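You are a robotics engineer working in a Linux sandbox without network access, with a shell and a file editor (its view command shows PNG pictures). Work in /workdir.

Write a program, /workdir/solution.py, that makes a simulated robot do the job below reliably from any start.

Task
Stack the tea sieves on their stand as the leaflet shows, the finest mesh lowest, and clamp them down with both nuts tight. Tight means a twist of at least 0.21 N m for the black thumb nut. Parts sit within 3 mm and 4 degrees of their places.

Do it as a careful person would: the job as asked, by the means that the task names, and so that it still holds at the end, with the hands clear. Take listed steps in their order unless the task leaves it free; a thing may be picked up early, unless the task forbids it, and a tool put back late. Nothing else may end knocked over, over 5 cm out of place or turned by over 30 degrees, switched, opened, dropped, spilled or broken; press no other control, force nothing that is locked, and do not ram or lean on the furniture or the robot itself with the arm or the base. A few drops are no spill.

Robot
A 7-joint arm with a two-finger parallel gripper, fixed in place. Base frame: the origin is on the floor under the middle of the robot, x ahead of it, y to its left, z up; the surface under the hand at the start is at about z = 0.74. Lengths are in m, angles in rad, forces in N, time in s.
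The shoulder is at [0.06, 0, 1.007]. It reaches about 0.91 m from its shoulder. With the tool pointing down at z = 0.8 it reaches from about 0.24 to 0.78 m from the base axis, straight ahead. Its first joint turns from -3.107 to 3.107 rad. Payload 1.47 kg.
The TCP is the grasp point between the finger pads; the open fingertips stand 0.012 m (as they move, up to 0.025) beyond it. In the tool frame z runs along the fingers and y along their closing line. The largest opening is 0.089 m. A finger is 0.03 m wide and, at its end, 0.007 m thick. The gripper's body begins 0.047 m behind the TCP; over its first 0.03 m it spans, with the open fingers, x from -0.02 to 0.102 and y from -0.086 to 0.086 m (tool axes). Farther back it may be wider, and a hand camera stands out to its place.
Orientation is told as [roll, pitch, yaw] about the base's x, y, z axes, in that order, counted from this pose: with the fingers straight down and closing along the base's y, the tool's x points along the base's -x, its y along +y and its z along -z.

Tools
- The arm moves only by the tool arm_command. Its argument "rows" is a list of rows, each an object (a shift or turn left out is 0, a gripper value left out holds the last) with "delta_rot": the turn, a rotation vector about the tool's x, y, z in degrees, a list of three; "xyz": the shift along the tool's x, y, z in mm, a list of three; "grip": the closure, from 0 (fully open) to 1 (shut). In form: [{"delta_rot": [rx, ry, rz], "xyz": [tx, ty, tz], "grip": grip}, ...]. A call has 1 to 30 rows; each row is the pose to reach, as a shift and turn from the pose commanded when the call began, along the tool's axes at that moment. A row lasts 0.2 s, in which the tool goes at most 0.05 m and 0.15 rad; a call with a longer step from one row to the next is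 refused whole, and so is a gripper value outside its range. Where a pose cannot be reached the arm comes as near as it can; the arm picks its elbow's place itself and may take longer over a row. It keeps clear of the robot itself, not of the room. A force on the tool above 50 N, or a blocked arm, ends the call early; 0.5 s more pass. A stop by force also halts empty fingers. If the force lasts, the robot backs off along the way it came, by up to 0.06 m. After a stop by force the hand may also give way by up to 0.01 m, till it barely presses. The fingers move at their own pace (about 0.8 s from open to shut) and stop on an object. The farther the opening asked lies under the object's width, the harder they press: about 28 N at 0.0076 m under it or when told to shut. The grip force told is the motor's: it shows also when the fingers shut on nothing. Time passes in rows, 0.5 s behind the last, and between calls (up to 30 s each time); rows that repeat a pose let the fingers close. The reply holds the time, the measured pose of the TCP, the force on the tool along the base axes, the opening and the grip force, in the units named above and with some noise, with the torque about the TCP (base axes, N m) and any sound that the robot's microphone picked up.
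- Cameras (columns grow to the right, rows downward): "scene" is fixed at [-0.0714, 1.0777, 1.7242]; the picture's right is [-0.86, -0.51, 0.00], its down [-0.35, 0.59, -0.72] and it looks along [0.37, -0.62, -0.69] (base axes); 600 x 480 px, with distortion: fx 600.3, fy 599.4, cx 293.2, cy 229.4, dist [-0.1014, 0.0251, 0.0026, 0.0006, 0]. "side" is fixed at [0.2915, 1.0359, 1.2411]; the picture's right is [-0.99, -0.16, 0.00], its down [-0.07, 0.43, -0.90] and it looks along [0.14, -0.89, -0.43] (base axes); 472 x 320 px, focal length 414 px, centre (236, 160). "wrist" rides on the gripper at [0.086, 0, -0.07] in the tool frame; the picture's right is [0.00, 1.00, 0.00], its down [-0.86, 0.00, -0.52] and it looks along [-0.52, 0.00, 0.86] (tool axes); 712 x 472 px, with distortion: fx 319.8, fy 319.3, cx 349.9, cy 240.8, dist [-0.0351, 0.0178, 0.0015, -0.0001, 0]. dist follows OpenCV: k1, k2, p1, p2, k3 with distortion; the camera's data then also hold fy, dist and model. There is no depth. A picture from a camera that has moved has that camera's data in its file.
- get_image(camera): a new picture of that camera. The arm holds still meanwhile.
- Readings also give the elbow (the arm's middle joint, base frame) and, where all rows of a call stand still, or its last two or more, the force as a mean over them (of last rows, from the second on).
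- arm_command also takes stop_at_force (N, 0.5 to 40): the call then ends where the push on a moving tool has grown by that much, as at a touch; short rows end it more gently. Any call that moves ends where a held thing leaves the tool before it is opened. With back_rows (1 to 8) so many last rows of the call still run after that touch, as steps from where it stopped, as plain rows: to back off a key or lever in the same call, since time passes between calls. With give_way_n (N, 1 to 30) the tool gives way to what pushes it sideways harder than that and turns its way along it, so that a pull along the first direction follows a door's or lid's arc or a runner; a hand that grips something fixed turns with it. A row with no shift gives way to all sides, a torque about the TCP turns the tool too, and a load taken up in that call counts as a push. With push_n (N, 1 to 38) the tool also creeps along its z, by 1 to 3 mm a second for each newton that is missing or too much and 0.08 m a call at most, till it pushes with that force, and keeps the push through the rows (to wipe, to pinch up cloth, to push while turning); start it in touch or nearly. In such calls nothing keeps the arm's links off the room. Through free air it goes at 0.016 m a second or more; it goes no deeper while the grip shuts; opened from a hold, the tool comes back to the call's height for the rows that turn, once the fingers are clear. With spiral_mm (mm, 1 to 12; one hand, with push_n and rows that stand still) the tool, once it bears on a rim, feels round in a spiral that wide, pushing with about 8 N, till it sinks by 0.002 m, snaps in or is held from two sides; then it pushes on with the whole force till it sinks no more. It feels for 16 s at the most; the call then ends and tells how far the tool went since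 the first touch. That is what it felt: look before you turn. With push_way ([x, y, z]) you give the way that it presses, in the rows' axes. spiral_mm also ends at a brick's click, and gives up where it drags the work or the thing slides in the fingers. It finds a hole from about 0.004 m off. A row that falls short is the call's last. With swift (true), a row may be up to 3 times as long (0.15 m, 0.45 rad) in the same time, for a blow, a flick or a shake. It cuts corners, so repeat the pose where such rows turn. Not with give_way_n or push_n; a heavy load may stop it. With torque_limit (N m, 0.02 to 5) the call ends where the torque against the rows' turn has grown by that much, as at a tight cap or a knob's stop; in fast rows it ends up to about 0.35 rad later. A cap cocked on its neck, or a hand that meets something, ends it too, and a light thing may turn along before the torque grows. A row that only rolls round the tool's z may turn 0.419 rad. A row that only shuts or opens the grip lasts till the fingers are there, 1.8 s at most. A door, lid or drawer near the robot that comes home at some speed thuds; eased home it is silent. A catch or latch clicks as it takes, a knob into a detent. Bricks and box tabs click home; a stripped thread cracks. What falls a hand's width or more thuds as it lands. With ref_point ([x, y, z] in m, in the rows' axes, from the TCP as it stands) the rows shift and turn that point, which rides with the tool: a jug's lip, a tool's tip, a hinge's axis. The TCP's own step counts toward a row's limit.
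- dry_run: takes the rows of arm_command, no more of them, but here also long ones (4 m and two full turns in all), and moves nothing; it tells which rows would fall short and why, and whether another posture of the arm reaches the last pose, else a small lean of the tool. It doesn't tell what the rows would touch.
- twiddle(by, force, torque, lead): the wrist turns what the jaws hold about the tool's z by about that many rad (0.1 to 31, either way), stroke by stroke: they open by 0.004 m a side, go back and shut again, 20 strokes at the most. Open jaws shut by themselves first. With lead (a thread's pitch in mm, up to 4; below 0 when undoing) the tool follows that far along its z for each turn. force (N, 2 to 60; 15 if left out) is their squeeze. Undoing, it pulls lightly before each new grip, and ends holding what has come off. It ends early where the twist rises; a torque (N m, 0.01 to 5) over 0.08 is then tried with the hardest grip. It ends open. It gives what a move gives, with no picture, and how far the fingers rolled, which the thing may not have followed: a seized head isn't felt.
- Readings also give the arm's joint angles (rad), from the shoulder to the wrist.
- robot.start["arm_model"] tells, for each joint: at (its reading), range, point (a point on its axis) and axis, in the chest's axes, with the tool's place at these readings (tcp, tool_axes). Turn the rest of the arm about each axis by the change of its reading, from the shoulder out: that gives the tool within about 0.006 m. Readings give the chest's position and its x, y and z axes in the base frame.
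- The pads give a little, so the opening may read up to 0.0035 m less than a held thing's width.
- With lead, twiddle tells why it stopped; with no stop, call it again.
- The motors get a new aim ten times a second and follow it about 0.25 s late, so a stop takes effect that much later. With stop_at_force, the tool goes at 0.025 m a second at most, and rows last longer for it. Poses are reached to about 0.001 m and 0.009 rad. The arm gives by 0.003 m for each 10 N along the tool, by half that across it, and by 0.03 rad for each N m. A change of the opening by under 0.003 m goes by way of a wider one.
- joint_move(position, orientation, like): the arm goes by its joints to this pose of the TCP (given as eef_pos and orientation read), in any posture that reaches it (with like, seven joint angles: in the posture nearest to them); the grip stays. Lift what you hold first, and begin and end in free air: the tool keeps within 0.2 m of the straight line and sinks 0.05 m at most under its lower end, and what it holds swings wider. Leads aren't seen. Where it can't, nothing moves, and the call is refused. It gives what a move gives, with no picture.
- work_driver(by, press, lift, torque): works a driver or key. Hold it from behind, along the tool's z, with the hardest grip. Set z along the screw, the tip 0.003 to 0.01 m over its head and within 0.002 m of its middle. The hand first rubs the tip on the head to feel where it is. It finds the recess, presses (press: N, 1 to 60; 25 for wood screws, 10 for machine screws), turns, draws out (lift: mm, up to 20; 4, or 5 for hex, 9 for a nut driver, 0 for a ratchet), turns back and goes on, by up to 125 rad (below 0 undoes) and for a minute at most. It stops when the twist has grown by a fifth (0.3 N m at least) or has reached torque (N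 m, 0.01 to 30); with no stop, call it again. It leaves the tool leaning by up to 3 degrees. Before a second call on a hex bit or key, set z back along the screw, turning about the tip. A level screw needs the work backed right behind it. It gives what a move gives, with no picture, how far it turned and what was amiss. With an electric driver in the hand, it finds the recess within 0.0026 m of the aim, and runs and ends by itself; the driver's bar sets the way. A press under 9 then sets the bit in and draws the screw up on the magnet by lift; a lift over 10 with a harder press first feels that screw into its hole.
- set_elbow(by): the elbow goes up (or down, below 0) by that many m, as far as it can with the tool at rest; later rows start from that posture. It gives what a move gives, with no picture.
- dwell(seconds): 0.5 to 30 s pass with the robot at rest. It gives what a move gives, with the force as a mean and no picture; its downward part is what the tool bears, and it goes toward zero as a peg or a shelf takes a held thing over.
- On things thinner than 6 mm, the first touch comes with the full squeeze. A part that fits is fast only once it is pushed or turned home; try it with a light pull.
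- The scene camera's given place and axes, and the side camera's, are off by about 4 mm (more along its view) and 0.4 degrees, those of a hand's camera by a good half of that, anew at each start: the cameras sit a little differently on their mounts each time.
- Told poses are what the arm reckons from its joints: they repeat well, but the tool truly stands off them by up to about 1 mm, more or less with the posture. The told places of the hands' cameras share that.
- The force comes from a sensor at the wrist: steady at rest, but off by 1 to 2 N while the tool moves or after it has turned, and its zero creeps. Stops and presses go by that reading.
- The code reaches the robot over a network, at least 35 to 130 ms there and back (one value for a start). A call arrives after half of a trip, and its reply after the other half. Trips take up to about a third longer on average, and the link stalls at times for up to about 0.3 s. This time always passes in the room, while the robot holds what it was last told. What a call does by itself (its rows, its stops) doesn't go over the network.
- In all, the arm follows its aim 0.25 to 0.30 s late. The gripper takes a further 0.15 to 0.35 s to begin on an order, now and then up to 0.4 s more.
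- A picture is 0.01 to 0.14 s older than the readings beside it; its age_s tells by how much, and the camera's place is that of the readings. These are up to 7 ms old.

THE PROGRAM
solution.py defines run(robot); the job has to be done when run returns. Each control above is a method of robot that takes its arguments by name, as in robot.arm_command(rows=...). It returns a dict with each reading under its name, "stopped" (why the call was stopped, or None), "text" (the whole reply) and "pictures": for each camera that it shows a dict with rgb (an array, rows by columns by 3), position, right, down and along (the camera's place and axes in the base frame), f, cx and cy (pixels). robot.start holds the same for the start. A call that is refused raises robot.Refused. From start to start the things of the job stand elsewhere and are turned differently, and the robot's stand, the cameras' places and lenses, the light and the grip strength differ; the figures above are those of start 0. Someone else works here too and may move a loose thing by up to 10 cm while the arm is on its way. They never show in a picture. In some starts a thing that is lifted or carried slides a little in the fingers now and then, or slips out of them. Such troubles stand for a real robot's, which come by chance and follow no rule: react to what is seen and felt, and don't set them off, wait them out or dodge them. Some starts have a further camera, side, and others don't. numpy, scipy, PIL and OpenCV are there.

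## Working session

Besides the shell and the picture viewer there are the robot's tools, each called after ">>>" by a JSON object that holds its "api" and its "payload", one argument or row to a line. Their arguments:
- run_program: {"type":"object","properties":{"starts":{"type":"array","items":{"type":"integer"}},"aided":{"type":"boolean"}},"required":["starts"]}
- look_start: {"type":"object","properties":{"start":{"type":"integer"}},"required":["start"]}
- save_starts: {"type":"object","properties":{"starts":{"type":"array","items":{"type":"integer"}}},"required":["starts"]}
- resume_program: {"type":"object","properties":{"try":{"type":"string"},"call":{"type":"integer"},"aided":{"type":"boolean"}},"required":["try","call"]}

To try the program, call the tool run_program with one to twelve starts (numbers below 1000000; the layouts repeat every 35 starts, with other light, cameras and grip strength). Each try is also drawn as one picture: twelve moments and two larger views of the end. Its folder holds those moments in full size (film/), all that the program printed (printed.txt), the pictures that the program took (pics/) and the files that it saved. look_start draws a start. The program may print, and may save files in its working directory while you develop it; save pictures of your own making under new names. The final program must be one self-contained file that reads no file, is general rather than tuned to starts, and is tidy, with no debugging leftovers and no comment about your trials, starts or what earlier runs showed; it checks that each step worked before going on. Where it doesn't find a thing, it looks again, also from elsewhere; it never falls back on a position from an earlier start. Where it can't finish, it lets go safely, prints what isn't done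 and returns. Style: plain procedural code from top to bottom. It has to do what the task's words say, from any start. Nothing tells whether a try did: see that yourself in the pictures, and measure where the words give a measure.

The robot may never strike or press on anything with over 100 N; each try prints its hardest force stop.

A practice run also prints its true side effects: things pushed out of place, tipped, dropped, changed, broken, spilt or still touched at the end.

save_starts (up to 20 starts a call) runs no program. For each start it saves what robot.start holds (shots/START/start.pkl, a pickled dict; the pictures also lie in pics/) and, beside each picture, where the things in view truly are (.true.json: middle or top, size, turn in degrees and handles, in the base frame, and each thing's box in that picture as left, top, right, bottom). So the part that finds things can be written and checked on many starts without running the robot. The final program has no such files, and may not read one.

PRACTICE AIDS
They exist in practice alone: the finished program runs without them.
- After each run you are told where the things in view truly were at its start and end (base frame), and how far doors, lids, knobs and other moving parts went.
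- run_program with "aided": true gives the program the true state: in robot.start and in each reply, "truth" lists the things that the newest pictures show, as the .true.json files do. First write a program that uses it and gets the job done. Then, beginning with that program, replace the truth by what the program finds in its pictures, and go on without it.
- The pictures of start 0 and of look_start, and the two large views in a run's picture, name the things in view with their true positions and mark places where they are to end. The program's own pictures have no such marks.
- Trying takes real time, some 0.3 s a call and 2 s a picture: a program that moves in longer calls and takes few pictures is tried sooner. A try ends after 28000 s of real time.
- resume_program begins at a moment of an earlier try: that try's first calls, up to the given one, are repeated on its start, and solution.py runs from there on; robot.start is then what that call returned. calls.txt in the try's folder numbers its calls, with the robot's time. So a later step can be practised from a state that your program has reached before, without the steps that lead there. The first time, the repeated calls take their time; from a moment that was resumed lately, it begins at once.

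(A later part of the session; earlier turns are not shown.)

```bash
cd /workdir; cat src/g_job.py
```

```text
# ---------------------------------------------------------------- looking round

def look_down(robot, place):
    """A picture from a camera at this place that looks almost straight down, with the fingers shut."""
    axes = pitched(azimuth(place) + np.pi / 2, -0.38)
    rise(robot)
    if state["reply"]["gripper_width"] > 0.003:
        grip(robot, 0.0)
    swing(robot, place - axes @ CAMERA, axes)
    return look(robot)


def calibrate(robot):
    """Find how the camera sits on its mount, from where the open fingers show in its picture."""
    for attempt in range(5):
        rise(robot)
        grip(robot, OPENING)
        view = look(robot)
        place, axes = view["tool"]
        fingers = fit([dict(view, seen=np.ones_like(view["seen"]))], dict(kind="fingers", place=place, axes=axes),
                      (0.0025, 0.002, 0.0035, 0, 0, 0))
        if fingers["share"] > 0.78:
            state["mount"] = (place - fingers["place"]) @ axes
            return True
        at = np.append(on_arc(azimuth(place), 0.45 + 0.03 * attempt, TRAVEL), 1.2 * attempt - 2.4)
        swing(robot, at[:3], attitude(at))
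    return False


def survey(robot, radius, first):
    """Look along the table both ways, to its ends, and note the stand, the parts and whatever else is there."""
    views = [look_down(robot, on_arc(first, radius, TABLE + 0.45))]
    for way in (1, -1):
        turn, view = first, views[0]
        while abs(turn + way * 0.4) < 2.0:
            colours, seen = sample(view, np.array([on_arc(turn + way * 0.3, r, TABLE) for r in np.linspace(0.35, 0.8, 20)]))
            if np.sum(is_table(colours) & seen) < 2:
                break
            turn += way * 0.4
            view = look_down(robot, on_arc(turn, radius, TABLE + 0.45))
            views.append(view)
    stand = find_stand(views, SHOULDER + (0.1, 0, 0), 0.8)
    if stand and ("stand" not in state or apart(stand["place"], state["stand"]["place"]) > 0.004):
        take_stand(stand)
    if "stand" in state:
        remember(find_parts(views, state["stand"]["place"], 0.6))
        map_room(views)
    return stand is not None


def take_stand(stand):
    """Note the stand's pose, keeping its two rods' names."""
    yaw = yaw_of(stand["axes"])
    if "stand" in state and stand["axes"][:, 0] @ state["stand"]["axes"][:, 0] < 0:
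        yaw += np.pi
    state["stand"] = dict(stand, axes=level(yaw), place=np.array([*stand["place"][:2], TABLE + ROD_TOP]))


def gauge_stand(robot):
    """Measure the stand closely, from two opposite sides just over its rods."""
    for attempt in range(3):
        stand, views = state["stand"], []
        first = min(yaw_of(stand["axes"]) + np.array([-0.7, 0.7, np.pi - 0.7, np.pi + 0.7]),
                    key=lambda heading: abs(station(stand["place"], heading)[3] - np.pi / 2))
        for heading in (first, first + np.pi):
            at = station(stand["place"] + UP * 0.052 - 0.03 * level(heading)[:, 0], heading)
            if views:
                follow(robot, between([here(), at]), settle=True)
            else:
                visit(robot, at, 0.0)
            views.append(look(robot))
        stand = fit(views, fit(views, stand, (0.004, 0.004, 0, 0, 0, 0.03)), (0.001, 0.001, 0.001, 0.004, 0.004, 0.005))
        if stand["share"] > (0.4 if "bar" in state["done"] else 0.5):
            take_stand(stand)
            state["gauged"] = True
            return True
        stand = find_stand(views, stand["place"], 0.25)
        if stand:
            take_stand(stand)
        else:
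            survey(robot, 0.55, azimuth(state["stand"]["place"]))
    return False


def track_stand(view):
    """Follow small shifts of the stand in a picture from over the stack. False if it isn't there."""
    stand = fit([view], state["stand"], (0.002, 0.002, 0.001, 0.004, 0.004, 0.015))
    if stand["share"] > 0.65:
        take_stand(dict(stand, place=stand["place"] + stand["axes"][:, 2] * (state["stack"] + HEIGHT["pan"] - ROD_TOP)))
    return stand["share"] > 0.3


def remember(things):
    state["parts"] = things + [old for old in state["parts"] if all(apart(old["place"], t["place"]) > 0.03 for t in things)]


def forget(thing):
    state["parts"] = [old for old in state["parts"] if old is not thing]


def recall(part):
    return next((thing for thing in state["parts"] if part_of(thing["kind"]) == part), None)


def on_stack(view, kind):
    """The part, if the picture shows it lying on top of the stack."""
    thing = dict(kind=kind, place=seat_of(kind), axes=state["stand"]["axes"])
    for spread in (1, 2.5):
        found = fit([view], thing, np.array([0.002, 0.002, 0.003, 0.04 * (kind != "bar"), 0.04, 0.02 * (kind == "bar")]) * spread)
        if found["share"] > 0.6 and found["place"][2] > thing["place"][2] - 0.008:
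            if kind not in CUPS or cup_name([view], found) == kind:
                return found
    return None


def is_seated(view, thing, play):
    """True if a part on the stack lies level, all the way down and in the middle. The bar has its rods for that."""
    seat = seat_of(thing["kind"])
    flat = fit([view], dict(thing, axes=level(yaw_of(thing["axes"]))), (0.001, 0.001, 0.002, 0, 0, 0))
    centred = thing["kind"] == "bar" or apart(flat["place"], seat) < play
    return centred and flat["place"][2] - seat[2] < 0.002 and flat["share"] > 0.5


def search(robot, part):
    """Look for a part: where it was last seen, among the cups that may be misnamed, and then all over the table."""
    names = [thing["kind"] for thing in state["parts"]] + state["done"]
    spots = [state.pop("last seen")] if "last seen" in state else []
    spots += [t["place"] for t in state["parts"] if part in CUPS and t["kind"] in CUPS and names.count(t["kind"]) > 1]
    for spot in spots:
        radius = np.clip(apart(spot, SHOULDER), 0.36, 0.6)
        view = look_down(robot, on_arc(azimuth(spot) + 0.05 / radius, radius, TABLE + 0.42))
        remember(find_parts([view], spot, 0.35))
        if recall(part):
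            return recall(part)
    for radius, turn in ((0.55, 0.2), (0.42, 0.0)):
        survey(robot, radius, azimuth(state["stand"]["place"]) + turn)
        if recall(part):
            return recall(part)
    return None


def recognise(view, thing):
    """A part as a close picture shows it now, or None."""
    part = part_of(thing["kind"])
    if is_on_stack(thing):
        return on_stack(view, part)
    found = refine(view, thing)
    if found["share"] > 0.7 and (part not in CUPS or cup_name([view], found) == part):
        return found
    near = find_parts([view], thing["place"], 0.18)
    remember([other for other in near if part_of(other["kind"]) != part])
    return min((t for t in near if part_of(t["kind"]) == part), key=lambda t: apart(t["place"], thing["place"]), default=None)


# ---------------------------------------------------------------- picking, carrying and placing

def holding(kind):
    return abs(state["reply"]["gripper_width"] - HOLD[kind][2]) < (0.0025 if kind in CUPS else 0.005)


def pick_up(robot, part, rod):
    """Find a part and take hold of it. Gives the plan for it, or None."""
    for attempt in range(8):
        thing = recall(part) or search(robot, part)
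        if not thing:
            return None
        kind, plan = thing["kind"], make_plan(thing, rod)
        forget(thing)
        if not plan:
            continue
        arrived = visit(robot, hover_of(plan["grasp"]), HOLD[kind][1])
        found = recognise(look(robot), thing)
        if not found:
            state["last seen"] = thing["place"]
            continue
        remember([found])
        grasp = grasp_of(found, azimuth(plan["grasp"]) - plan["grasp"][3], plan["pinch"])
        if not arrived or found["kind"] != kind or length_of(grasp - plan["grasp"]) > (0.07 if part == "nut" else 0.025):
            continue
        axes = attitude(grasp)
        if follow(robot, [(grasp[:3] - 0.026 * axes[:, 2], axes)]):
            follow(robot, [(grasp[:3], axes)], step=0.004, stop_at_force=6)
        if np.linalg.norm(state["place"] - grasp[:3]) < 0.004:
            grip(robot, 0.0)
            if holding(kind):
                forget(found)
                return dict(plan, grasp=grasp)
            grip(robot, HOLD[kind][1])
    return None


def in_hand(view, held):
    """The held part's pose in the tool's axes, as the picture shows it. A nut is too small to show."""
    if held["kind"] not in CUPS + ["lid", "bar"]:
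        return held
    place, axes = view["tool"]
    spread = (0.002, 0.0005, 0.004, 0.005, 0.05, 0.01) if held["kind"] == "bar" else (0.002, 0.0005, 0.004, 0.03, 0.06, 0)
    thing = fit([view], dict(held, place=place + axes @ held["place"], axes=axes @ held["axes"]), spread)
    if thing["share"] < 0.55:
        return dict(held, share=thing["share"])
    return dict(thing, place=(thing["place"] - place) @ axes, axes=axes.T @ thing["axes"])


def has_slid(held):
    """True if a part hangs too askew or too low in the fingers to be carried on, or the bar doesn't show in its place."""
    pinch = held["axes"][:, 2] @ held["place"] / held["axes"][2, 2]
    if held["kind"] == "bar" and held["share"] < 0.55:
        return True
    return tilt_of(held["axes"]) > 0.12 or pinch > HOLD[held["kind"]][0] + 0.008


def set_down(robot, held):
    lowest = (state["place"] + underside(held) @ state["axes"].T)[:, 2].min()
    touch(robot, lowest - TABLE + 0.003, 5, 0.003)


def take_back(robot, plan):
    """Go back along the carry to the nearest free spot, and set the held part on the table there."""
    held, maps, end = plan["held"], heights(None), plan["end"]
    if state["place"][2] > end[2] + 0.01 and apart(state["place"], end) > 0.01:
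        high = raised(end, state["place"][2] - end[2])
        follow(robot, between([here(), high, end]), step=GENTLE)
    nearest = apart(plan["route"], state["place"]).argmin()
    way = between([here(), *plan["route"][:nearest + 1][::-1]])
    for count, (place, axes) in enumerate([(state["place"], state["axes"])] + way):
        spots = place + np.vstack([underside(held), HAND[:4]]) @ axes.T
        if maps[0][cells(spots)].max() == 0 and not state["off table"][cells(spots.mean(0))]:
            break
    follow(robot, way[:count], step=GENTLE)
    set_down(robot, held)


def tip_over(robot, heading):
    """Give the held part a quarter turn, with the camera's side going up, and set it down."""
    place, axes = state["place"], pitched(heading, -1.33)
    if follow(robot, [(place, axes), (np.array([*place[:2], TABLE + 0.042]), axes)], step=GENTLE, settle=True):
        touch(robot, 0.0185, 10, 0.002)


def roll_over(robot, heading):
    """Turn over the bar that the hand has set down feet up: stand it on one end, then lay it down the other way."""
    ahead, pads, reach, first, last = level(heading)[:, 0], np.array([0.009, 0, 0.0205]), 0.138, 0.44, -1.36

    def pose(spot, height, pitch):
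        return np.array([*spot[:2], TABLE + height]) - pitched(heading, pitch) @ pads, pitched(heading, pitch)

    pinch = state["place"] + (reach - BAR[0]) * ahead
    grip(robot, 0.036)
    follow(robot, [(state["place"] + UP * 0.04, state["axes"]), pose(pinch, 0.0365, first)])
    touch(robot, 0.03, 5, 0.003)
    grip(robot, 0.0)
    swing_up = [pose(pinch, 0.0185 + reach * math.sin(min(first - pitch, np.pi / 2)), pitch) for pitch in np.linspace(first, last, 16)]
    if not (holding("bar") and follow(robot, swing_up, settle=True) and holding("bar")):
        return
    touch(robot, 0.03, 4, 0.002)
    leans = np.linspace(first - last - np.pi / 2, np.pi / 2, 14)
    foot = state["place"] + state["axes"] @ pads + reach * math.sin(leans[0]) * ahead
    tops = np.maximum(reach * np.cos(leans) + 0.004 * np.sin(leans), (reach - 0.036) * np.cos(leans) + 0.024 * np.sin(leans))
    follow(robot, [pose(foot - reach * math.sin(lean) * ahead, top, pitch)
                   for lean, top, pitch in zip(leans, tops, np.linspace(last, 0, 14))][1:], settle=True)


def turn_over(robot, plan):
    """Set a part down on the open table, turning it toward upright if its pinch allows that."""
    kind, heading = plan["kind"], plan["heading"]
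    if plan["pinch"] not in PINCHES[kind]:
        set_down(robot, plan["held"])
    elif kind == "bar upside down":
        set_down(robot, plan["held"])
        roll_over(robot, heading)
    else:
        tip_over(robot, heading)


def carry(robot, plan):
    """Carry a part low over the table, and raise it beside the stand. True if it is then held over its seat."""
    kind, end = plan["kind"], plan["end"]
    if plan["route"] is None:
        return shift(robot, UP * 0.012, settle=True) and holding(kind)
    moved = follow(robot, between([plan["grasp"], raised(plan["grasp"], LIFT), *plan["route"][1:]]), step=GENTLE, settle=True)
    if not holding(kind):
        return False
    plan["held"] = in_hand(look(robot), plan["held"])
    if not moved or has_slid(plan["held"]):
        take_back(robot, plan)
        return False
    if plan["over"] is None:
        turn_over(robot, plan)
        return False
    over = raised(plan["over"], max(0.0, underside(plan["held"])[:, 2].max() - HOLD[kind][0] - HEIGHT[kind]))
    return follow(robot, between([end, raised(end, over[2] - end[2]), over]), settle=True) and holding(kind)


NUDGES = [np.zeros(3)] * 2 + [0.0017 * level(k * 2.4)[:, 0] for k in range(5)]


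def centre(robot, held):
    """Bring a part that hangs in its seat to the middle of its play."""
    for attempt in range(4):
        place, axes = measured_pose()
        error = (seat_of(held["kind"]) - place - axes @ held["place"]) * (1, 1, 0)
        if np.linalg.norm(error) < 0.00045:
            return
        shift(robot, 0.7 * error, settle=True)


def lower_in(robot, plan):
    """Lower a held part onto its seat. If it catches, lift it a little and aim again; if that fails, take it back."""
    kind, catch = plan["kind"], catch_of(plan["kind"])
    for nudge in NUDGES:
        view = look(robot)
        if not track_stand(view) and plan["route"] is not None:
            break
        plan["held"] = held = in_hand(view, plan["held"])
        axes = level(plan["heading"]) @ held["axes"].T
        seat = seat_of(kind) + nudge - axes @ held["place"]
        if follow(robot, [(seat + UP * (catch + 0.01), axes), (seat + UP * (catch + 0.003), axes)]):
            touch(robot, catch + 0.0045, 5, 0.0015)
        if holding(kind) and state["place"][2] - seat[2] < 0.6 * min(catch, 0.01):
            follow(robot, [(seat + UP * 0.0008, axes)], settle=True)
            centre(robot, held)
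            return
        shift(robot, UP * (seat[2] + catch + 0.01 - state["place"][2]), settle=True)
        if not holding(kind):
            return
    state["gauged"] = False
    if plan["route"] is None:
        touch(robot, 0.012, 4, 0.0015)
    else:
        take_back(robot, plan)


def let_go(robot, plan):
    """Open the fingers and draw them out."""
    state["last seen"] = state["place"] + state["axes"] @ plan["held"]["place"]
    grip(robot, 0.018 if plan["kind"] in CUPS else HOLD[plan["kind"]][1])
    shift(robot, UP * 0.05, settle=True)


def check_seat(robot, kind, play):
    """True if the part sits on the stack as it should. If it lies there askew, it is remembered."""
    for turn in (0.0, 0.7, -0.7):
        if turn:
            heading = azimuth(state["stand"]["place"]) + turn
            visit(robot, station(state["stand"]["place"] + UP * 0.052 - 0.03 * level(heading)[:, 0], heading), 0.0)
        view = look(robot)
        track_stand(view)
        thing = on_stack(view, kind)
        if thing and is_seated(view, thing, play):
            return True
        if thing:
            remember([thing])
            break
    return False


def stack(robot, part):
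    """Put one part in its place on the stand."""
    for attempt in range(15):
        plan = (state["gauged"] or gauge_stand(robot)) and pick_up(robot, part, 0)
        if not plan:
            return False
        if carry(robot, plan):
            lower_in(robot, plan)
        let_go(robot, plan)
        play = min(0.0016 + 0.0003 * attempt, 0.0025)
        if apart(state["last seen"], state["stand"]["place"]) < 0.1 and check_seat(robot, part, play):
            state["stack"] = min(SEATED_TOP[part], SEATED_TOP["red"] + SPIGOT)
            del state["last seen"]
            return True
        print(f"The {part} isn't in its place yet; trying again.")
    return False


# ---------------------------------------------------------------- the nuts

def twist(robot, angle, step=0.41, **options):
    """Roll the tool about its own axis; above 0 tightens. False if something stopped it."""
    count = math.ceil(abs(angle) / step)
    rows = [dict(delta_rot=[0, 0, math.degrees(angle * k / count)]) for k in range(1, count + 1)]
    return note(robot.arm_command(rows=rows, **options), (state["place"], state["axes"] @ level(angle)))


def start_nut(robot, plan):
    """Set the held nut on its rod and turn it on till it holds against a light pull. Gives the rod's place, or None."""
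    axes = level(plan["heading"]) @ FLIP
    for nudge in NUDGES[1:5]:
        seat = seat_of("nut", plan["rod"]) + nudge + UP * HOLD["nut"][0]
        follow(robot, [(seat + UP * 0.011, axes)])
        if not touch(robot, 0.016, 4, 0.0012) or not holding("nut"):
            break
        first = np.array(state["reply"]["eef_pos"])
        twist(robot, FIRST_TURN, push_n=5)
        last = np.array(state["reply"]["eef_pos"])
        state["place"] = np.array([*state["place"][:2], last[2]])
        touch(robot, -0.006, 5, 0.001)
        if not holding("nut"):
            break
        if state["reply"]["eef_pos"][2] < last[2] + 0.0013:
            return (first + last) / 2
        shift(robot, UP * 0.006)
        twist(robot, -FIRST_TURN)
    return None


def over_nut(rod, turned):
    """Where the TCP belongs to hold a nut that has been turned this far."""
    return np.array([*state["nuts"][rod][:2], TABLE + SEATED_TOP["nut"] + HOLD["nut"][0] - 0.001 - LEAD * turned / (2 * np.pi)])


def run_down(robot, rod):
    """Turn a started nut down its rod, in long strokes, till it is just clear of the bar."""
    turned, flat = FIRST_TURN, np.pi / 3
    for stroke in range(10):
        grip(robot, HOLD["nut"][1])
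        twist(robot, -flat * ((here()[3] + SPIN_LIMIT + 0.1) // flat))
        follow(robot, [(over_nut(rod, turned), level(yaw_of(state["axes"])) @ FLIP)])
        grip(robot, 0.0)
        if not holding("nut"):
            return False
        spin = here()[3]
        twist(robot, min(SPIN_LIMIT - spin, FREE_RUN + 0.2 - turned), torque_limit=0.2)
        turned += here()[3] - spin
        if turned > FREE_RUN - 1:
            return True
    return False


def screw_on(robot, rod):
    """Put a nut on a rod and run it down."""
    state["gauged"] = False
    for attempt in range(15):
        plan = (state["gauged"] or gauge_stand(robot)) and pick_up(robot, "nut", rod)
        if not plan:
            return False
        if carry(robot, plan):
            place = start_nut(robot, plan)
            if place is not None:
                state["nuts"][rod] = place
                done = run_down(robot, rod)
                let_go(robot, plan)
                del state["last seen"]
                return done
            state["gauged"] = False
            if holding("nut"):
                shift(robot, UP * 0.012)
                take_back(robot, plan)
        let_go(robot, plan)
        print("The nut isn't on its rod yet; trying again.")
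    return False


def reach_nut(robot, rod):
    """Bring the open fingers down around a nut that has been run down."""
    at = np.append(over_nut(rod, FREE_RUN + 4), -0.8)
    over = raised(at, 0.045)
    follow(robot, between([here(), raised(here(), over[2] - state["place"][2]), over])
           + [(at[:3] + UP * 0.018, level(azimuth(at) - at[3]) @ FLIP)], opening=HOLD["nut"][1])
    return not touch(robot, 0.018, 6, 0.004)


def stands_firm(robot):
    """Turn a nut on with the hardest grip. True if it stops, so that the fingers ride over its lobes."""
    grip(robot, 0.0)
    widths = []
    for step in range(7):
        twist(robot, 0.2)
        widths.append(state["reply"]["gripper_width"])
    grip(robot, HOLD["nut"][1])
    twist(robot, -1.4)
    return max(widths - np.minimum.accumulate(widths)) > 0.002


def tighten(robot):
    """Tighten the nuts in turn, a step at a time. True if both then stand firm."""
    for torque, turn in TWISTS:
        for rod in (1, -1):
            if reach_nut(robot, rod):
                note(robot.twiddle(by=turn, torque=torque, lead=LEAD * 1000))
    return all([reach_nut(robot, rod) and any(stands_firm(robot) for stroke in range(5)) for rod in (1, -1)])


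# ---------------------------------------------------------------- the job

def assemble(robot):
    """Do the steps in their order, as far as they work, and note each one that is done."""
    if not calibrate(robot):
        return
    if not survey(robot, 0.55, azimuth(state["place"])) and not survey(robot, 0.42, 0.2):
        return
    for part in CUPS + ["lid", "bar"]:
        state["gauged"] &= part != "bar"
        if not stack(robot, part):
            return
        state["done"].append(part)
    for rod, step in ((-1, "first nut"), (1, "second nut")):
        if not screw_on(robot, rod):
            return
        state["done"].append(step)
    for attempt in range(3):
        if tighten(robot):
            state["done"].append("tightening")
            return
        if gauge_stand(robot):
            state["nuts"] = {rod: seat_of("nut", rod) for rod in (-1, 1)}


def run(robot):
    state.clear()
    state.update(mount=np.zeros(3), parts=[], done=[], nuts={}, stack=RING_TOP, gauged=False)
    note(robot.start)
    try:
        assemble(robot)
    except robot.Refused as refusal:
        print("The robot refused a call:", refusal)
        if state["reply"]["gripper_width"] > 0.002 and state["reply"]["grip_force"] > 5:
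            touch(robot, state["place"][2] - TABLE - 0.025, 5, 0.004)
            grip(robot, state["reply"]["gripper_width"] + 0.015)
    rise(robot)
    left = [step for step in STEPS if step not in state["done"]]
    print("Not done: " + ", ".join(left) if left else "The sieves are stacked and clamped.")
```

```bash
cd /workdir; cat src/c_see.py src/d_fit.py
```

```text
# ---------------------------------------------------------------- pictures

def table_colour(rgb):
    """The table's colour in a picture: the commonest greyish green."""
    pixels = cv2.resize(rgb, None, fx=0.125, fy=0.125, interpolation=cv2.INTER_AREA).reshape(-1, 3) + 1
    tints = pixels / pixels[:, 1:2]
    tint = state.get("tint", TABLE_RGB)
    for width in (0.1, 0.07, 0.05, 0.04):
        near = (np.linalg.norm(tints - tint, axis=1) < width) & (pixels[:, 1] > 40)
        if near.mean() < 0.04:
            return tint * np.median(pixels[:, 1])
        tint = np.median(tints[near], axis=0)
    if near.mean() > 0.2:
        state["tint"] = tint
    return tint * np.median(pixels[near, 1])


def make_view(picture, opening):
    """A picture with its colours set against the table's, its camera's true place, and a mask of all but the hand."""
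    rgb = picture["rgb"].astype(np.float32)
    axes = Rotation.from_matrix(np.column_stack([picture["right"], picture["down"], picture["along"]])).as_matrix()
    tool_axes = axes @ CAMERA_AXES.T
    gap = opening / 2
    finger = np.array([(0.09 + 8.5 * gap, 0.06), (0.17 + 11 * gap, 0.19), (0.23 + 14 * gap, 0.36), (0.38 + 12 * gap, 0.47),
                       (0.70 + 5 * gap, 0.76), (7 * gap - 0.03, 0.76), (7 * gap - 0.03, 0.06)])
    seen = np.ones(rgb.shape[:2], np.uint8)
    for side in (-1, 1):
        cv2.fillPoly(seen, [np.int32(finger * (side, 1) * picture["f"] + (picture["cx"], picture["cy"]))], 0)
    return dict(picture, img=(rgb * TABLE_RGB / table_colour(rgb)).astype(np.float32), axes=axes, seen=seen,
                position=picture["position"] + tool_axes @ state["mount"],
                tool=(picture["position"] - tool_axes @ CAMERA, tool_axes))


def look(robot):
    return make_view(robot.get_image(camera="wrist")["pictures"]["wrist"], state["reply"]["gripper_width"])


def project(view, points):
    q = (points - view["position"]) @ view["axes"]
    depth = np.maximum(q[..., 2], 0.01)
    x, y = np.clip(q[..., 0] / depth, -3, 3), np.clip(q[..., 1] / depth, -3, 3)
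    k1, k2, p1, p2, k3 = view.get("dist", (0,) * 5)
    r2 = x * x + y * y
    gain = 1 + r2 * (k1 + r2 * (k2 + r2 * k3))
    u = view["f"] * (x * gain + 2 * p1 * x * y + p2 * (r2 + 2 * x * x)) + view["cx"]
    v = view.get("fy", view["f"]) * (y * gain + p1 * (r2 + 2 * y * y) + 2 * p2 * x * y) + view["cy"]
    return np.stack([u, v], -1)


def sample(view, points):
    """The colours at these points of the room, and whether each is in view."""
    uv = project(view, points).astype(np.float32).reshape(-1, points.shape[-2], 2)
    colours = cv2.remap(view["img"], uv, None, cv2.INTER_LINEAR, borderMode=cv2.BORDER_REPLICATE)
    seen = cv2.remap(view["seen"], uv, None, cv2.INTER_NEAREST)
    return colours.reshape(points.shape), seen.reshape(points.shape[:-1]) > 0


def grid(centre, half, step, z):
    xs, ys = (np.arange(c - half, c + half, step) for c in centre[:2])
    return np.stack(np.meshgrid(xs, ys, [z], indexing="ij"), -1)[:, :, 0]


def mosaic(views, points):
    """The level plane through these points as seen from above, each spot from the nearest camera."""
    image = np.zeros(points.shape, np.float32)
    best = np.full(points.shape[:2], np.inf)
    for view in views:
        colours, seen = sample(view, points)
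        distance = np.where(seen, ((points - view["position"]) ** 2).sum(-1), np.inf)
        image[distance < best] = colours[distance < best]
        best = np.minimum(best, distance)
    return image, np.isfinite(best)


def tint_gap(colours, rgb):
    """How far the hue of these colours lies from the given one."""
    tints = colours / (colours.mean(-1, keepdims=True) + 1e-3)
    return np.linalg.norm(tints - np.float32(rgb) / np.mean(rgb), axis=-1)


def is_table(colours):
    gap = tint_gap(colours, TABLE_RGB)
    return (gap < 0.13) & (gap < tint_gap(colours, (1, 1, 1))) & (colours[..., 1] > 0.3)


def is_grey(colours):
    gap = tint_gap(colours, (1, 1, 1))
    return (gap < 0.16) & (gap < tint_gap(colours, TABLE_RGB))


def is_blue(colours):
    return (colours[..., 2] > 1.15 * colours[..., 1]) & (colours[..., 2] > 1.35 * colours[..., 0])


# ---------------------------------------------------------------- outlines fitted to pictures

BRIGHT, BLUISH, UNGREEN = np.float32([[0.5, 0.2, 0.3], [-0.6, -1.0, 1.6], [1.6, -2.4, 1.0]])
GREEN, BRASS = np.float32([[-0.6, 2.0, -0.3], [1.0, 0.0, -0.5]])


def circle(radius, z, count=72, at=(0.0, 0.0), lobes=0.0):
    """Points of a level outline, counter-clockwise, and the way that it runs at each."""
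    angles = (np.arange(count) + 0.5) * 2 * np.pi / count
    radii = radius - lobes * np.cos(6 * angles)
    points = np.column_stack([at[0] + radii * np.cos(angles), at[1] + radii * np.sin(angles), np.full(count, z)])
    return points, unit(np.roll(points, -1, 0) - np.roll(points, 1, 0))


def rectangle(half, z, spacing=0.005):
    corners = np.array([(x * half[0], y * half[1], z) for x, y in ((1, -1), (1, 1), (-1, 1), (-1, -1))])
    points, ways = [], []
    for a, b in zip(corners, np.roll(corners, -1, 0)):
        count = max(10, int(np.linalg.norm(b - a) / spacing))
        points.append(a + (b - a) * np.linspace(0.12, 0.88, count)[:, None])
        ways.append(np.tile(unit(b - a), (count, 1)))
    return np.vstack(points), np.vstack(ways)


def box(low, high):
    return np.stack(np.meshgrid(*zip(low, high)), -1).reshape(8, 3)


def silhouette(outline, foot, eye):
    """A prism's outline as the eye sees it: its top edge at the back, its foot at the front."""
    points, ways = outline
    points[((eye - points) * np.cross(ways, UP)).sum(1) > 0, 2] = foot
    return points, ways


def contour(bodies, eye, count=60):
    """The outline that convex bodies, each given by its corners, show together."""
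    right = unit(np.cross((0.0, 1.0, 0.0), eye))
    frame = np.column_stack([right, unit(np.cross(eye, right)), -unit(eye)])
    sights = [(body - eye) @ frame for body in bodies]
    hulls = [ConvexHull(sight[:, :2] / sight[:, 2:]) for sight in sights]
    points, ways = [], []
    for body, hull in zip(bodies, hulls):
        ring = np.append(hull.vertices, hull.vertices[0])
        run = np.append(0, np.cumsum(np.linalg.norm(np.diff(hull.points[ring], axis=0), axis=1)))
        stops = (np.arange(count) + 0.5) * run[-1] / count
        flat, spots = (np.column_stack([np.interp(stops, run, c) for c in corners[ring].T]) for corners in (hull.points, body))
        free = np.all([(flat @ other.equations[:, :2].T + other.equations[:, 2]).max(1) > -1e-9 for other in hulls], 0)
        points.append(spots[free])
        ways.append(unit(np.diff(body[ring], axis=0))[np.searchsorted(run, stops) - 1][free])
    return np.vstack(points), np.vstack(ways)


def nut_bodies(kind):
    """A nut's knob and boss as it lies. On its side, the boss points along -x."""
    knob = np.vstack([circle(radius, z, 36, lobes=0.0009)[0] for radius, z in
                      ((0.0132, 0.0), (0.0146, -0.002), (0.0146, -0.009), (0.0122, -0.012))])
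    boss = np.vstack([circle(0.0098, z, 24)[0] for z in (-0.011, -0.021)])
    if kind == "nut on its side":
        return [body[:, [2, 0, 1]] + (0.006, 0.0, -0.0135) for body in (knob, boss)]
    return [knob, boss] if kind == "nut" else [body @ FLIP - UP * HEIGHT["nut"] for body in (knob, boss)]


def past_stack(outline, eye):
    """The part of an outline on the stand that the stack doesn't hide."""
    points, ways = outline
    rays = points[:, None] + (eye - points)[:, None] * np.linspace(0, 1, 60)[:, None]
    hidden = ((apart(rays, np.zeros(2)) < RIM + 0.003) & (rays[..., 2] < state["stack"] - ROD_TOP - 0.004)).any(1)
    if "bar" in state["done"]:
        hidden |= (np.abs(rays) < (0.084, 0.016, 0.022)).all(-1).any(1)
    return points[~hidden], ways[~hidden]


def outlines(kind, eye):
    """What shows of a thing, in its own axes: (colour weights, 1 brighter within / -1 darker / 0 a line, outline)."""
    if kind == "pan":
        return [(BRIGHT, 1, circle(RIM + 0.0004, 0.0))]
    if kind in CUPS:
        return [(BRIGHT, 0, circle(RIM - 0.0002, 0.0))]
    if kind == "lid":
        return [(BRIGHT, 1, silhouette(circle(RIM + 0.0005, -LID_RIM), -LID_RIM - 0.002, eye)),
                (BRIGHT, -1, silhouette(circle(0.0098, -0.001, 36), -0.011, eye))]
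    if kind == "nut upside down":
        return [(GREEN, -1, contour(nut_bodies(kind)[:1], eye, 36)), (BRASS, 1, circle(0.01, 0.0, 24)),
                (BRASS, -1, circle(0.0046, 0.0, 12))]
    if part_of(kind) == "nut":
        return [(GREEN, -1, contour(nut_bodies(kind), eye))]
    if kind == "bar on its side":
        feet = [contour([box((x - 0.004, 0.005, -0.022), (x + 0.004, 0.023, 0.0))], eye, 72) for x in (-FOOT, FOOT)]
        return [(BRIGHT, 1, rectangle((BAR[0], BAR_THICKNESS / 2), 0.0))] + [
            (GREEN, -1, (points[points[:, 1] > 0.013], ways[points[:, 1] > 0.013])) for points, ways in feet]
    if kind == "bar upside down":
        return outlines("bar", eye) + [
            (BRIGHT, -1, contour([box((x - 0.004, -BAR[1], 0.0), (x + 0.004, BAR[1], 0.018))], eye, 36)) for x in (-FOOT, FOOT)]
    if kind == "bar":
        return [(BRIGHT, 1, rectangle(BAR, 0.0))] + [(BRIGHT, -1, circle(0.0048, 0.0, 12, (x, 0.0))) for x in (-ROD, ROD)]
    if kind == "fingers":
        return [(BRIGHT, -1, (np.linspace(a, b, 8) * (1, side, 1), np.tile(unit(b - a) * (side, 1, side), (8, 1))))
                for a, b in FINGER_EDGES for side in (-1, 1)]
    found = [(BLUISH, 1, past_stack(silhouette(rectangle(PLATE, PLATE_TOP - ROD_TOP, 0.008), -ROD_TOP, eye), eye))]
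    for rod in {-1, 1} - set(state["nuts"]):
        top = np.array([rod * ROD, 0, 0])
        found.append((BRIGHT, 1, circle(ROD_RADIUS - 0.0009, 0.0, 16, top)))
        if "bar" in state["done"]:
            points, ways = rectangle(BAR, SEATED_TOP["bar"] - ROD_TOP, 0.003)
            end = rod * points[:, 0] > RIM + 0.005
            found.append((UNGREEN, 1, (points[end], ways[end])))
            continue
        for side in (-1, 1):
            points = top + side * ROD_RADIUS * unit(np.cross(eye - top, UP)) - UP * np.linspace(0.002, 0.014, 8)[:, None]
            found.append((UNGREEN, 1, (points, np.tile(-side * UP, (8, 1)))))
    return [entry for entry in found if len(entry[2][0])]


def shifted(place, axes, change):
    return place + axes @ change[:3], axes @ Rotation.from_rotvec(change[3:]).as_matrix()


def scan(view, kind, place, axes, spread, reach):
    """How plainly an outline shows at each step across it, and by how many steps each unknown moves it."""
    eye = (view["position"] - place) @ axes
    steps = np.arange(-reach - 15, reach + 16)
    nudged = [shifted(place, axes, change) for change in np.diag(spread) * 0.01]
    answers, slopes = [], []
    for weights, sign, (points, ways) in outlines(kind, eye):
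        uv = project(view, place + points @ axes.T)
        along = unit(project(view, place + (points + 1e-4 * ways) @ axes.T) - uv)
        across = along[:, ::-1] * (-1, 1)
        size = np.maximum(0.3, 0.0002 * view["f"] / np.linalg.norm(points - eye, axis=1))[:, None]
        line = uv[:, None] + (across * size)[:, None] * steps[:, None]
        profile = sum(cv2.remap(view["img"], (line + (k * along * size)[:, None]).astype(np.float32), None,
                                cv2.INTER_LINEAR, borderMode=cv2.BORDER_REPLICATE) @ weights for k in (-4, 0, 4)) / 3
        if sign:
            answer = -sign * 7.5 * ndimage.gaussian_filter1d(profile, 3, order=1)
        else:
            answer = -50 * ndimage.gaussian_filter1d(profile, 5, order=2)
        slope = np.column_stack([((project(view, a + points @ b.T) - uv) * across / size).sum(1) / 0.01 for a, b in nudged])
        seen = cv2.remap(view["seen"], uv[None].astype(np.float32), None, cv2.INTER_NEAREST)[0] > 0
        answers.append(answer[seen, 15:-15])
        slopes.append(slope[seen])
    return np.vstack(answers), np.vstack(slopes)


def fit(views, thing, spread):
    """Move a thing till its outline lies on the pictures. spread tells how far it may be off, along and about its axes.

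    share then tells how much of the outline was found. It is low too if the edges found all run one way.
    """
    spread, total = np.array(spread, float), np.zeros(6)
    for reach in (70, 25, 12, 10):
        pose = shifted(thing["place"], thing["axes"], total * spread)
        answer, slope = map(np.vstack, zip(*[scan(view, thing["kind"], *pose, spread, reach) for view in views]))
        rows = np.arange(len(answer))
        if len(rows) < 20:
            return dict(thing, share=0.0)
        if reach > 20:
            plain = ndimage.gaussian_filter1d(np.tanh(np.maximum(answer, 0) / 0.3), reach / 20)
            plain[:, [0, -1]] = 0
            tries = np.random.default_rng(0).normal(size=(3000, 6)) * (spread > 0) * reach / 70
            tries *= np.linspace(0, 1, len(tries))[:, None] ** 0.3
            at = np.clip(np.rint(tries @ slope.T).astype(int) + reach, 0, 2 * reach)
            total += tries[plain[rows, at].mean(1).argmax()]
            continue
        top = answer[:, 1:-1].argmax(1) + 1
        before, peak, after = (answer[rows, top + k] for k in (-1, 0, 1))
        good = (peak > 0.08) & (peak >= before) & (peak >= after)
        offset = top - reach + np.clip(0.5 * (before - after) / np.minimum(before - 2 * peak + after, -1e-9), -1, 1)
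        step = np.zeros(6)
        for width in (6, 4, 3, 2, 2, 2):
            weight = good / (1 + ((offset - slope @ step) / width) ** 2)
            step = np.linalg.solve(slope.T @ (slope * weight[:, None]) + 10 * np.eye(6),
                                   slope.T @ (offset * weight) - 10 * total)
        total += step
    place, axes = shifted(thing["place"], thing["axes"], total * spread)
    found, telling = good & (np.abs(offset - slope @ step) < 3.5), unit(slope[:, :2] / spread[:2]) ** 2
    return dict(thing, place=place, axes=axes, share=min(found.mean(), *(2 * found @ telling / (telling.sum(0) + 3))))
```

```bash
cd /workdir; cat src/e_find.py src/f_plan.py
```

```text
# ---------------------------------------------------------------- finding things

def band(inner, outer, step, half=(0.0, 0.0), yaw=0.0):
    """A stencil of the spots that lie between two distances from a point, or from a turned rectangle."""
    count = int((np.hypot(*half) + outer) / step) + 1
    spots = np.stack(np.meshgrid(*[np.arange(-count, count + 1) * step] * 2, indexing="ij"), -1)
    beyond = np.abs(spots @ level(yaw)[:2, :2]) - half
    distance = np.linalg.norm(np.maximum(beyond, 0), axis=-1) + np.minimum(beyond.max(-1), 0)
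    stencil = ((distance >= inner) & (distance <= outer)).astype(np.float32)
    return stencil / stencil.sum()


def mean_over(image, stencil):
    return cv2.filter2D(image.astype(np.float32), -1, stencil, borderType=cv2.BORDER_CONSTANT)


def peaks(score, least, apart):
    found = np.argwhere((score > least) & (score == ndimage.maximum_filter(score, apart)))
    return sorted(map(tuple, found), key=lambda at: -score[at])


def oblongs(inside, outside, half, step, least):
    """Where a rectangle of one colour lies on another: the best spots with their turns."""
    yaws = np.arange(0, np.pi, np.pi / 30)
    scores = np.array([mean_over(inside, band(-1, -0.001, step, half, yaw))
                       + mean_over(outside, band(0.003, 0.012, step, half, yaw)) for yaw in yaws])
    return [(at, yaws[scores[:, at[0], at[1]].argmax()]) for at in peaks(scores.max(0), least, 41)]


def nearest_view(views, place, radius):
    """The picture that shows a thing best."""
    around = place + circle(radius, 0.0, 24)[0]
    return max(views, key=lambda view: sample(view, around)[1].mean() - np.linalg.norm(view["position"] - place))


def cup_name(views, thing):
    """Which sieve a cup is, by the colour of its inner wall where the pictures show most of it."""
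    points = np.vstack([circle(RIM - 0.001, z)[0] for z in (-0.009, -0.013, -0.017)])
    colours, widths = [], []
    for view in views:
        sight = points - (view["position"] - thing["place"]) @ thing["axes"]
        colour, seen = sample(view, thing["place"] + points @ thing["axes"].T)
        colours.append(colour)
        widths.append(seen * (sight * points)[:, :2].sum(1) / (sight ** 2).sum(1))
    colours = np.vstack(colours)[np.argsort(-np.concatenate(widths))[:70]]
    colour = np.median(colours[np.argsort(-tint_gap(colours, (1, 1, 1)))[:30]], axis=0)
    if tint_gap(colour, (1, 1, 1)) < 0.26:
        return "pan" if np.percentile(colours.mean(1), 25) > 0.5 else "black"
    return min(WALL_RGB, key=lambda name: tint_gap(colour, WALL_RGB[name]))


def refine(view, thing, off=0.005):
    """Fit a thing that lies flat on the table, whichever way up, or else one that leans on something."""
    part = part_of(thing["kind"])
    turn = {"bar": 0.08, "nut": 0.4}.get(part, 0)
    lies = [(part, 0.0)]
    if turn:
        sides = np.arange(0, 2 * np.pi, np.pi if part == "bar" else np.pi / 4)
        lies = [(part + " upside down", 0.0)] + lies + [(part + " on its side", yaw) for yaw in sides]
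    sight, flats = thing["place"] - view["position"], []
    for kind, yaw in lies:
        place = thing["place"] + sight * (TABLE + HEIGHT[kind] - thing["place"][2]) / sight[2]
        flats.append(fit([view], dict(kind=kind, place=place, axes=level(yaw_of(thing["axes"]) + yaw)), (off, off, 0, 0, 0, turn)))
        if flats[-1]["share"] > 0.75 and not kind.endswith("side"):
            return flats[-1]
    flat = max(flats, key=lambda found: found["share"])
    if flat["share"] > 0.75 or part == "nut":
        return flat
    leaning = fit([view], thing, (off, off, 0.006, 0.12, 0.12, turn))
    return leaning if leaning["share"] > flat["share"] + 0.15 else flat


def find_parts(views, centre, half, step=0.002):
    """All loose parts that these pictures show around a spot, the plainest first."""
    points = grid(centre, half, step, TABLE + 0.025)
    image, seen = mosaic(views, points)
    soft = cv2.GaussianBlur(image, (0, 0), 0.7)
    table, grey, light = is_table(soft) & seen, is_grey(soft) & seen, soft @ BRIGHT
    steel = grey & (light > 0.85)
    nutty = (grey & ~steel) | (seen & (tint_gap(soft, BRASS_RGB) < 0.25))

    line = np.clip((light - cv2.GaussianBlur(light, (0, 0), 2.5)) * 5, 0, 1) * seen
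    around = mean_over(table, band(0.056, 0.066, step))
    cups = mean_over(seen & ~table, band(0.044, 0.051, step)) + around + mean_over(line, band(0.049, 0.0525, step))
    knobs = mean_over(light, band(0, 0.007, step)) / (mean_over(light, band(0.016, 0.03, step)) + 0.01)
    lids = (mean_over(steel, band(0.016, 0.042, step)) + around / 2 - knobs / 2) * (knobs < 0.6)
    nuts = mean_over(nutty, band(0, 0.013, step)) + mean_over(table, band(0.021, 0.03, step))
    guesses = [("lid", at, 0.0) for at in peaks(lids * (around > 0.2), 0.8, 31)]
    guesses += [("black", at, 0.0) for at in peaks(cups * (around > 0.3), 1.4, 31)]
    guesses += [("bar", at, yaw) for half, least in ((BAR, 1.3), ((BAR[0], BAR_THICKNESS / 2), 1.65))
                for at, yaw in oblongs(steel, table, half, step, least)]
    guesses += [("nut", at, 0.0) for at in peaks(nuts, 1.45, 13)]

    found = []
    for kind, at, yaw in guesses:
        if apart(points[at], SHOULDER) > 0.85 or apart(points[at], state["stand"]["place"]) < 0.05:
            continue
        if any(apart(points[at], t["place"]) < 0.025 for t in found):
            continue
        view = nearest_view(views, points[at], 0.02 if kind == "nut" else 0.06)
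        thing = refine(view, dict(kind=kind, place=points[at], axes=level(yaw)))
        if kind in CUPS:
            thing = refine(view, dict(thing, kind=cup_name(views, thing)))
        if thing["share"] > (0.66 if thing["kind"].endswith("side") else 0.56) and all(apart(thing["place"], t["place"]) > 0.025 for t in found):
            found.append(thing)
    return sorted(found, key=lambda thing: -thing["share"])


def find_stand(views, centre, half, step=0.004):
    """The stand, by its blue plate. Its place lies midway between the tops of its rods."""
    points = grid(centre, half, step, TABLE + PLATE_TOP)
    image, seen = mosaic(views, points)
    blue, table = is_blue(image) & seen, is_table(image) & seen
    for at, yaw in oblongs(2.0 * blue + 0.7 * (seen & ~blue & ~table), table, PLATE, step, 1.6)[:3]:
        stand = dict(kind="stand", place=points[at] + UP * (ROD_TOP - PLATE_TOP), axes=level(yaw))
        stand = fit([nearest_view(views, points[at], 0.08)], stand, (0.006, 0.006, 0, 0, 0, 0.08))
        if stand["share"] > 0.45:
            return stand
    return None


# ---------------------------------------------------------------- planning

MAP_STEP = 0.005
MAP = grid((0.3, 0.0), 0.9, MAP_STEP, TABLE)


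def cells(points):
    index = np.clip(np.rint((points[..., :2] - MAP[0, 0, :2]) / MAP_STEP).astype(int), 0, len(MAP) - 1)
    return index[..., 0], index[..., 1]


def widen(image, by):
    size = 2 * round(by / MAP_STEP) + 1
    return cv2.dilate(image.astype(np.float32), cv2.getStructuringElement(cv2.MORPH_ELLIPSE, (size, size)))


def footprint(thing):
    part = part_of(thing["kind"])
    if part in ("bar", "stand"):
        local = np.abs((MAP - thing["place"]) @ level(yaw_of(thing["axes"])))
        return (local[..., :2] < (BAR if part == "bar" else PLATE)).all(-1)
    return apart(MAP, thing["place"]) < (0.016 if part == "nut" else RIM)


def hull(points):
    corners = cv2.convexHull(np.int32((points[:, 1::-1] - MAP[0, 0, 1::-1]) / MAP_STEP))
    return cv2.fillConvexPoly(np.zeros(MAP.shape[:2], np.uint8), corners, 1) > 0


def map_room(views):
    """Note where the table is, and what stands on it that isn't part of the job."""
    table, floor = np.zeros((2, *MAP.shape[:2]), bool)
    for view in views:
        colours, seen = sample(view, MAP)
        table |= seen & is_table(colours)
        floor |= seen & (colours[..., 0] > 1.15 * colours[..., 1])
    patches = ndimage.label(ndimage.binary_opening(table, iterations=2))[0]
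    top = MAP[patches == 1 + np.bincount(patches.ravel())[1:].argmax()]
    known = widen(np.any([footprint(thing) for thing in [state["stand"], *state["parts"]]], 0), 0.005) > 0
    other = hull(np.vstack([top, SHOULDER + 3 * (top - SHOULDER)])) & ~table & ~floor & ~known
    state["room"] = EASEL_TOP * ndimage.binary_opening(other, iterations=4) + 0.5 * (apart(MAP, np.zeros(2)) < 0.14)
    state["off table"] = widen(~hull(top), 0.04) > 0


def heights(without):
    """How high everything stands, leaving out one thing: with a narrow margin around it, and with a wide one."""
    stand = state["stand"]
    layers = [state["room"], footprint(stand) * PLATE_TOP, (apart(MAP, stand["place"]) < RIM + 0.002) * state["stack"]]
    layers += [(apart(MAP, seat_of("nut", rod)) < (0.016 if "bar" in state["done"] else 0.006)) * ROD_TOP for rod in (-1, 1)]
    layers += [footprint(thing) * (thing["place"][2] - TABLE) for thing in state["parts"] if thing is not without]
    return [widen(np.max(layers, 0), margin) for margin in (0.01, 0.035)]


def underside(held):
    """Points on the underside of a held part, in the tool's axes."""
    part, depth = part_of(held["kind"]), -HEIGHT[held["kind"]]
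    if part == "bar":
        points = np.linspace((-BAR[0], 0, depth), (BAR[0], 0, depth), 8)
    else:
        points = circle(0.01 if part == "nut" else RIM, depth, 14)[0]
    return held["place"] + points @ held["axes"].T


def hazard(stations, points, maps):
    """What it costs to be at these stations with these points of the tool: 100 or more where it can't be."""
    spots = stations[..., None, :3] + points @ np.swapaxes(attitude(stations), -1, -2)
    at = cells(spots)
    hit, near = (spots[..., 2] - TABLE < height[at] for height in maps)
    barred = hit.any(-1) | (apart(stations, np.zeros(2)) < 0.25) | (np.abs(stations[..., 3]) > SPIN_LIMIT)
    return 100 * barred + 100 * hit.mean(-1) + 1.5 * near.any(-1) + 10 * near.mean(-1)


def seat_of(kind, rod=0):
    """Where the middle of a part's top belongs; for a nut, where it starts on its rod."""
    stand = state["stand"]
    return np.array([*(stand["place"] + rod * ROD * stand["axes"][:, 0])[:2], TABLE + SEATED_TOP[kind]])


def catch_of(kind):
    """How far over its seat a part stops if it misses."""
    return {"bar": ROD_TOP + BAR_THICKNESS - SEATED_TOP["bar"], "nut": 0.0}.get(kind, SPIGOT)


def is_on_stack(thing):
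    return part_of(thing["kind"]) != "nut" and apart(thing["place"], state["stand"]["place"]) < 0.025


def as_held(kind, pinch):
    """A part in the tool's axes."""
    axes = FLIP @ level(-pinch[2])
    return dict(kind=kind, place=-axes @ (*pinch[:2], HOLD[kind][0]), axes=axes)


def grasp_of(thing, heading, pinch):
    """The station for a grasp, at the heading nearest to the given one that suits the thing."""
    count = SYMMETRY.get(thing["kind"])
    if count:
        heading += wrap(count * (yaw_of(thing["axes"]) + pinch[2] - heading)) / count
    across, depth = level(heading - pinch[2]) @ (*pinch[:2], 0), HOLD[thing["kind"]][0] + 0.009
    pads = thing["place"] + across - UP * (across @ thing["axes"][:, 2] + 0.009)
    at = station(pads + UP * depth, heading)
    at[:3] = pads - attitude(at)[:, 2] * depth
    return at


def hover_of(grasp):
    return raised(grasp, 0.06) - np.append(0.02 * attitude(grasp)[:, 0], 0)


def ways_to_seat(held, rod, maps):
    """The ways to bring a part over its seat, each by a low station beside the stand where its carry ends."""
    kind, offset, stand = held["kind"], held["place"], state["stand"]
    seat = seat_of(kind, rod) + UP * (catch_of(kind) + 0.016 + offset[2])
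    ways = []
    for heading in [azimuth(seat) + 1.6] if kind == "nut" else yaw_of(stand["axes"]) + np.array([0, np.pi]):
        across = offset[1] * level(heading)[:, 1]
        over = station(seat + across, heading)
        for out in [unit(across)] if kind in CUPS else [stand["axes"][:, 1], -stand["axes"][:, 1]]:
            end = station(np.array([*(seat + out * STAGE)[:2], TABLE + HEIGHT[kind] + LIFT + offset[2]]), heading)
            cost = 0.1 * hazard(end, np.vstack([HAND, underside(held)]), maps) + 10 * (abs(over[3]) > SPIN_LIMIT)
            cost += 20 * (lean_at(raised(end, over[2] - end[2])) + lean_at(over))
            ways.append(dict(heading=heading, end=end, over=over, cost=cost))
    return ways


def ways_to_open_table(held, maps):
    """The ways to bring a part to where the hand has room to lie down sideways and turn it over."""
    room = np.array([(x, y, 0) for x in np.arange(-0.38, 0.26, 0.02) for y in np.arange(-0.14, 0.15, 0.02)])
    middle = apart(room, np.zeros(2)) < 0.13
    ways = []
    for turn in np.arange(-2.0, 2.0, 0.1):
        for radius, spin in [(radius, spin) for radius in (0.44, 0.5, 0.56) for spin in (-np.pi / 2, np.pi / 2)]:
            end = np.append(on_arc(turn, radius, TABLE + HEIGHT[held["kind"]] + LIFT + held["place"][2]), spin)
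            at = cells(end[:3] + room @ level(turn - spin).T)
            hit, near = (height[at] > np.where(middle, 0, 0.03) for height in maps)
            cost = 5 * hit.any() + 50 * hit.mean() + 5 * near.mean() + 20 * state["off table"][at][middle].mean()
            ways.append(dict(heading=turn - spin, end=end, over=None, cost=cost + 3 * abs(radius - 0.5)))
    return ways


def length_of(steps):
    return np.linalg.norm(steps * (1, 1, 1, 0.12), axis=-1)


def best_route(start, end, points, maps):
    """The cheapest low way between two stations that bends twice at most, and its cost."""
    random = np.random.default_rng(0)
    best = np.linspace(start, end, 4)
    for scatter in (0.2, 0.08, 0.03):
        routes = np.tile(best, (150, 1, 1))
        routes[:, 1:3] += (random.normal(size=(150, 2, 4)) + random.normal(size=(150, 1, 4))) * (1, 1, 0, 5) \
            * np.linspace(0, scatter, 150)[:, None, None]
        legs = np.diff(routes, axis=1)
        stations = routes[:, :3, None] + legs[:, :, None] * np.linspace(0.1, 1, 10)[:, None]
        below = stations[..., None, :3] + points[len(HAND):] @ np.swapaxes(attitude(stations), -1, -2)
        rate = 1 + hazard(stations, points, maps) + 5 * lean_at(stations)
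        rate += (3 * (maps[0][cells(below)] > 0) + 2 * state["off table"][cells(below)]).mean(-1)
        costs = (rate.mean(-1) * length_of(legs)).sum(-1)
        best = routes[costs.argmin()]
    return best, costs.min()


def best_plan(thing, pinches, rod, to_seat):
    """The grasp and the way to carry a part that keep farthest from everything. None if there is no room."""
    kind, maps, count = thing["kind"], heights(thing), SYMMETRY.get(thing["kind"], 24)
    options = []
    for pinch in pinches:
        held = as_held(kind, pinch)
        ways = ways_to_seat(held, rod, maps) if to_seat else ways_to_open_table(held, maps)
        for heading in yaw_of(state["stand"]["axes"]) + np.arange(count) * 2 * np.pi / count:
            grasp = grasp_of(thing, heading, pinch)
            cost = 0.1 * (hazard(grasp, HAND, maps) + hazard(hover_of(grasp), HAND, maps))
            cost += lean_at(grasp) * (3 + 10 * abs(math.cos(grasp[3]))) - 30 * (grasp[2] - thing["place"][2] - HOLD[kind][0])
            options += [dict(way, kind=kind, rod=rod, pinch=pinch, held=held, grasp=grasp, route=None, cost=cost + way["cost"])
                        for way in ways]
    if is_on_stack(thing):
        return min((plan for plan in options if to_seat and plan["cost"] < 10),
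                   key=lambda plan: plan["cost"] + 20 * length_of(plan["over"] - plan["grasp"]), default=None)
    plans = []
    for plan in sorted(options, key=lambda plan: plan["cost"] + length_of(plan["end"] - plan["grasp"]))[:40]:
        hope = plan["cost"] + 1.5 * length_of(plan["end"] - plan["grasp"]) + 0.2
        if len(plans) >= 4 and min(other["cost"] for other in plans) < hope:
            break
        route, cost = best_route(raised(plan["grasp"], LIFT), plan["end"], np.vstack([HAND, underside(plan["held"])]), maps)
        plans.append(dict(plan, route=route, cost=plan["cost"] + cost))
    return min((plan for plan in plans if plan["cost"] < 9), key=lambda plan: plan["cost"], default=None)


def make_plan(thing, rod):
    """An upright part goes to its seat. One that has toppled, or is hard to get at, goes to the open table first."""
    kind = thing["kind"]
    return (best_plan(thing, PINCHES[kind], rod, kind == part_of(kind))
            or best_plan(thing, SPARE_PINCHES.get(kind, []), rod, False))
```

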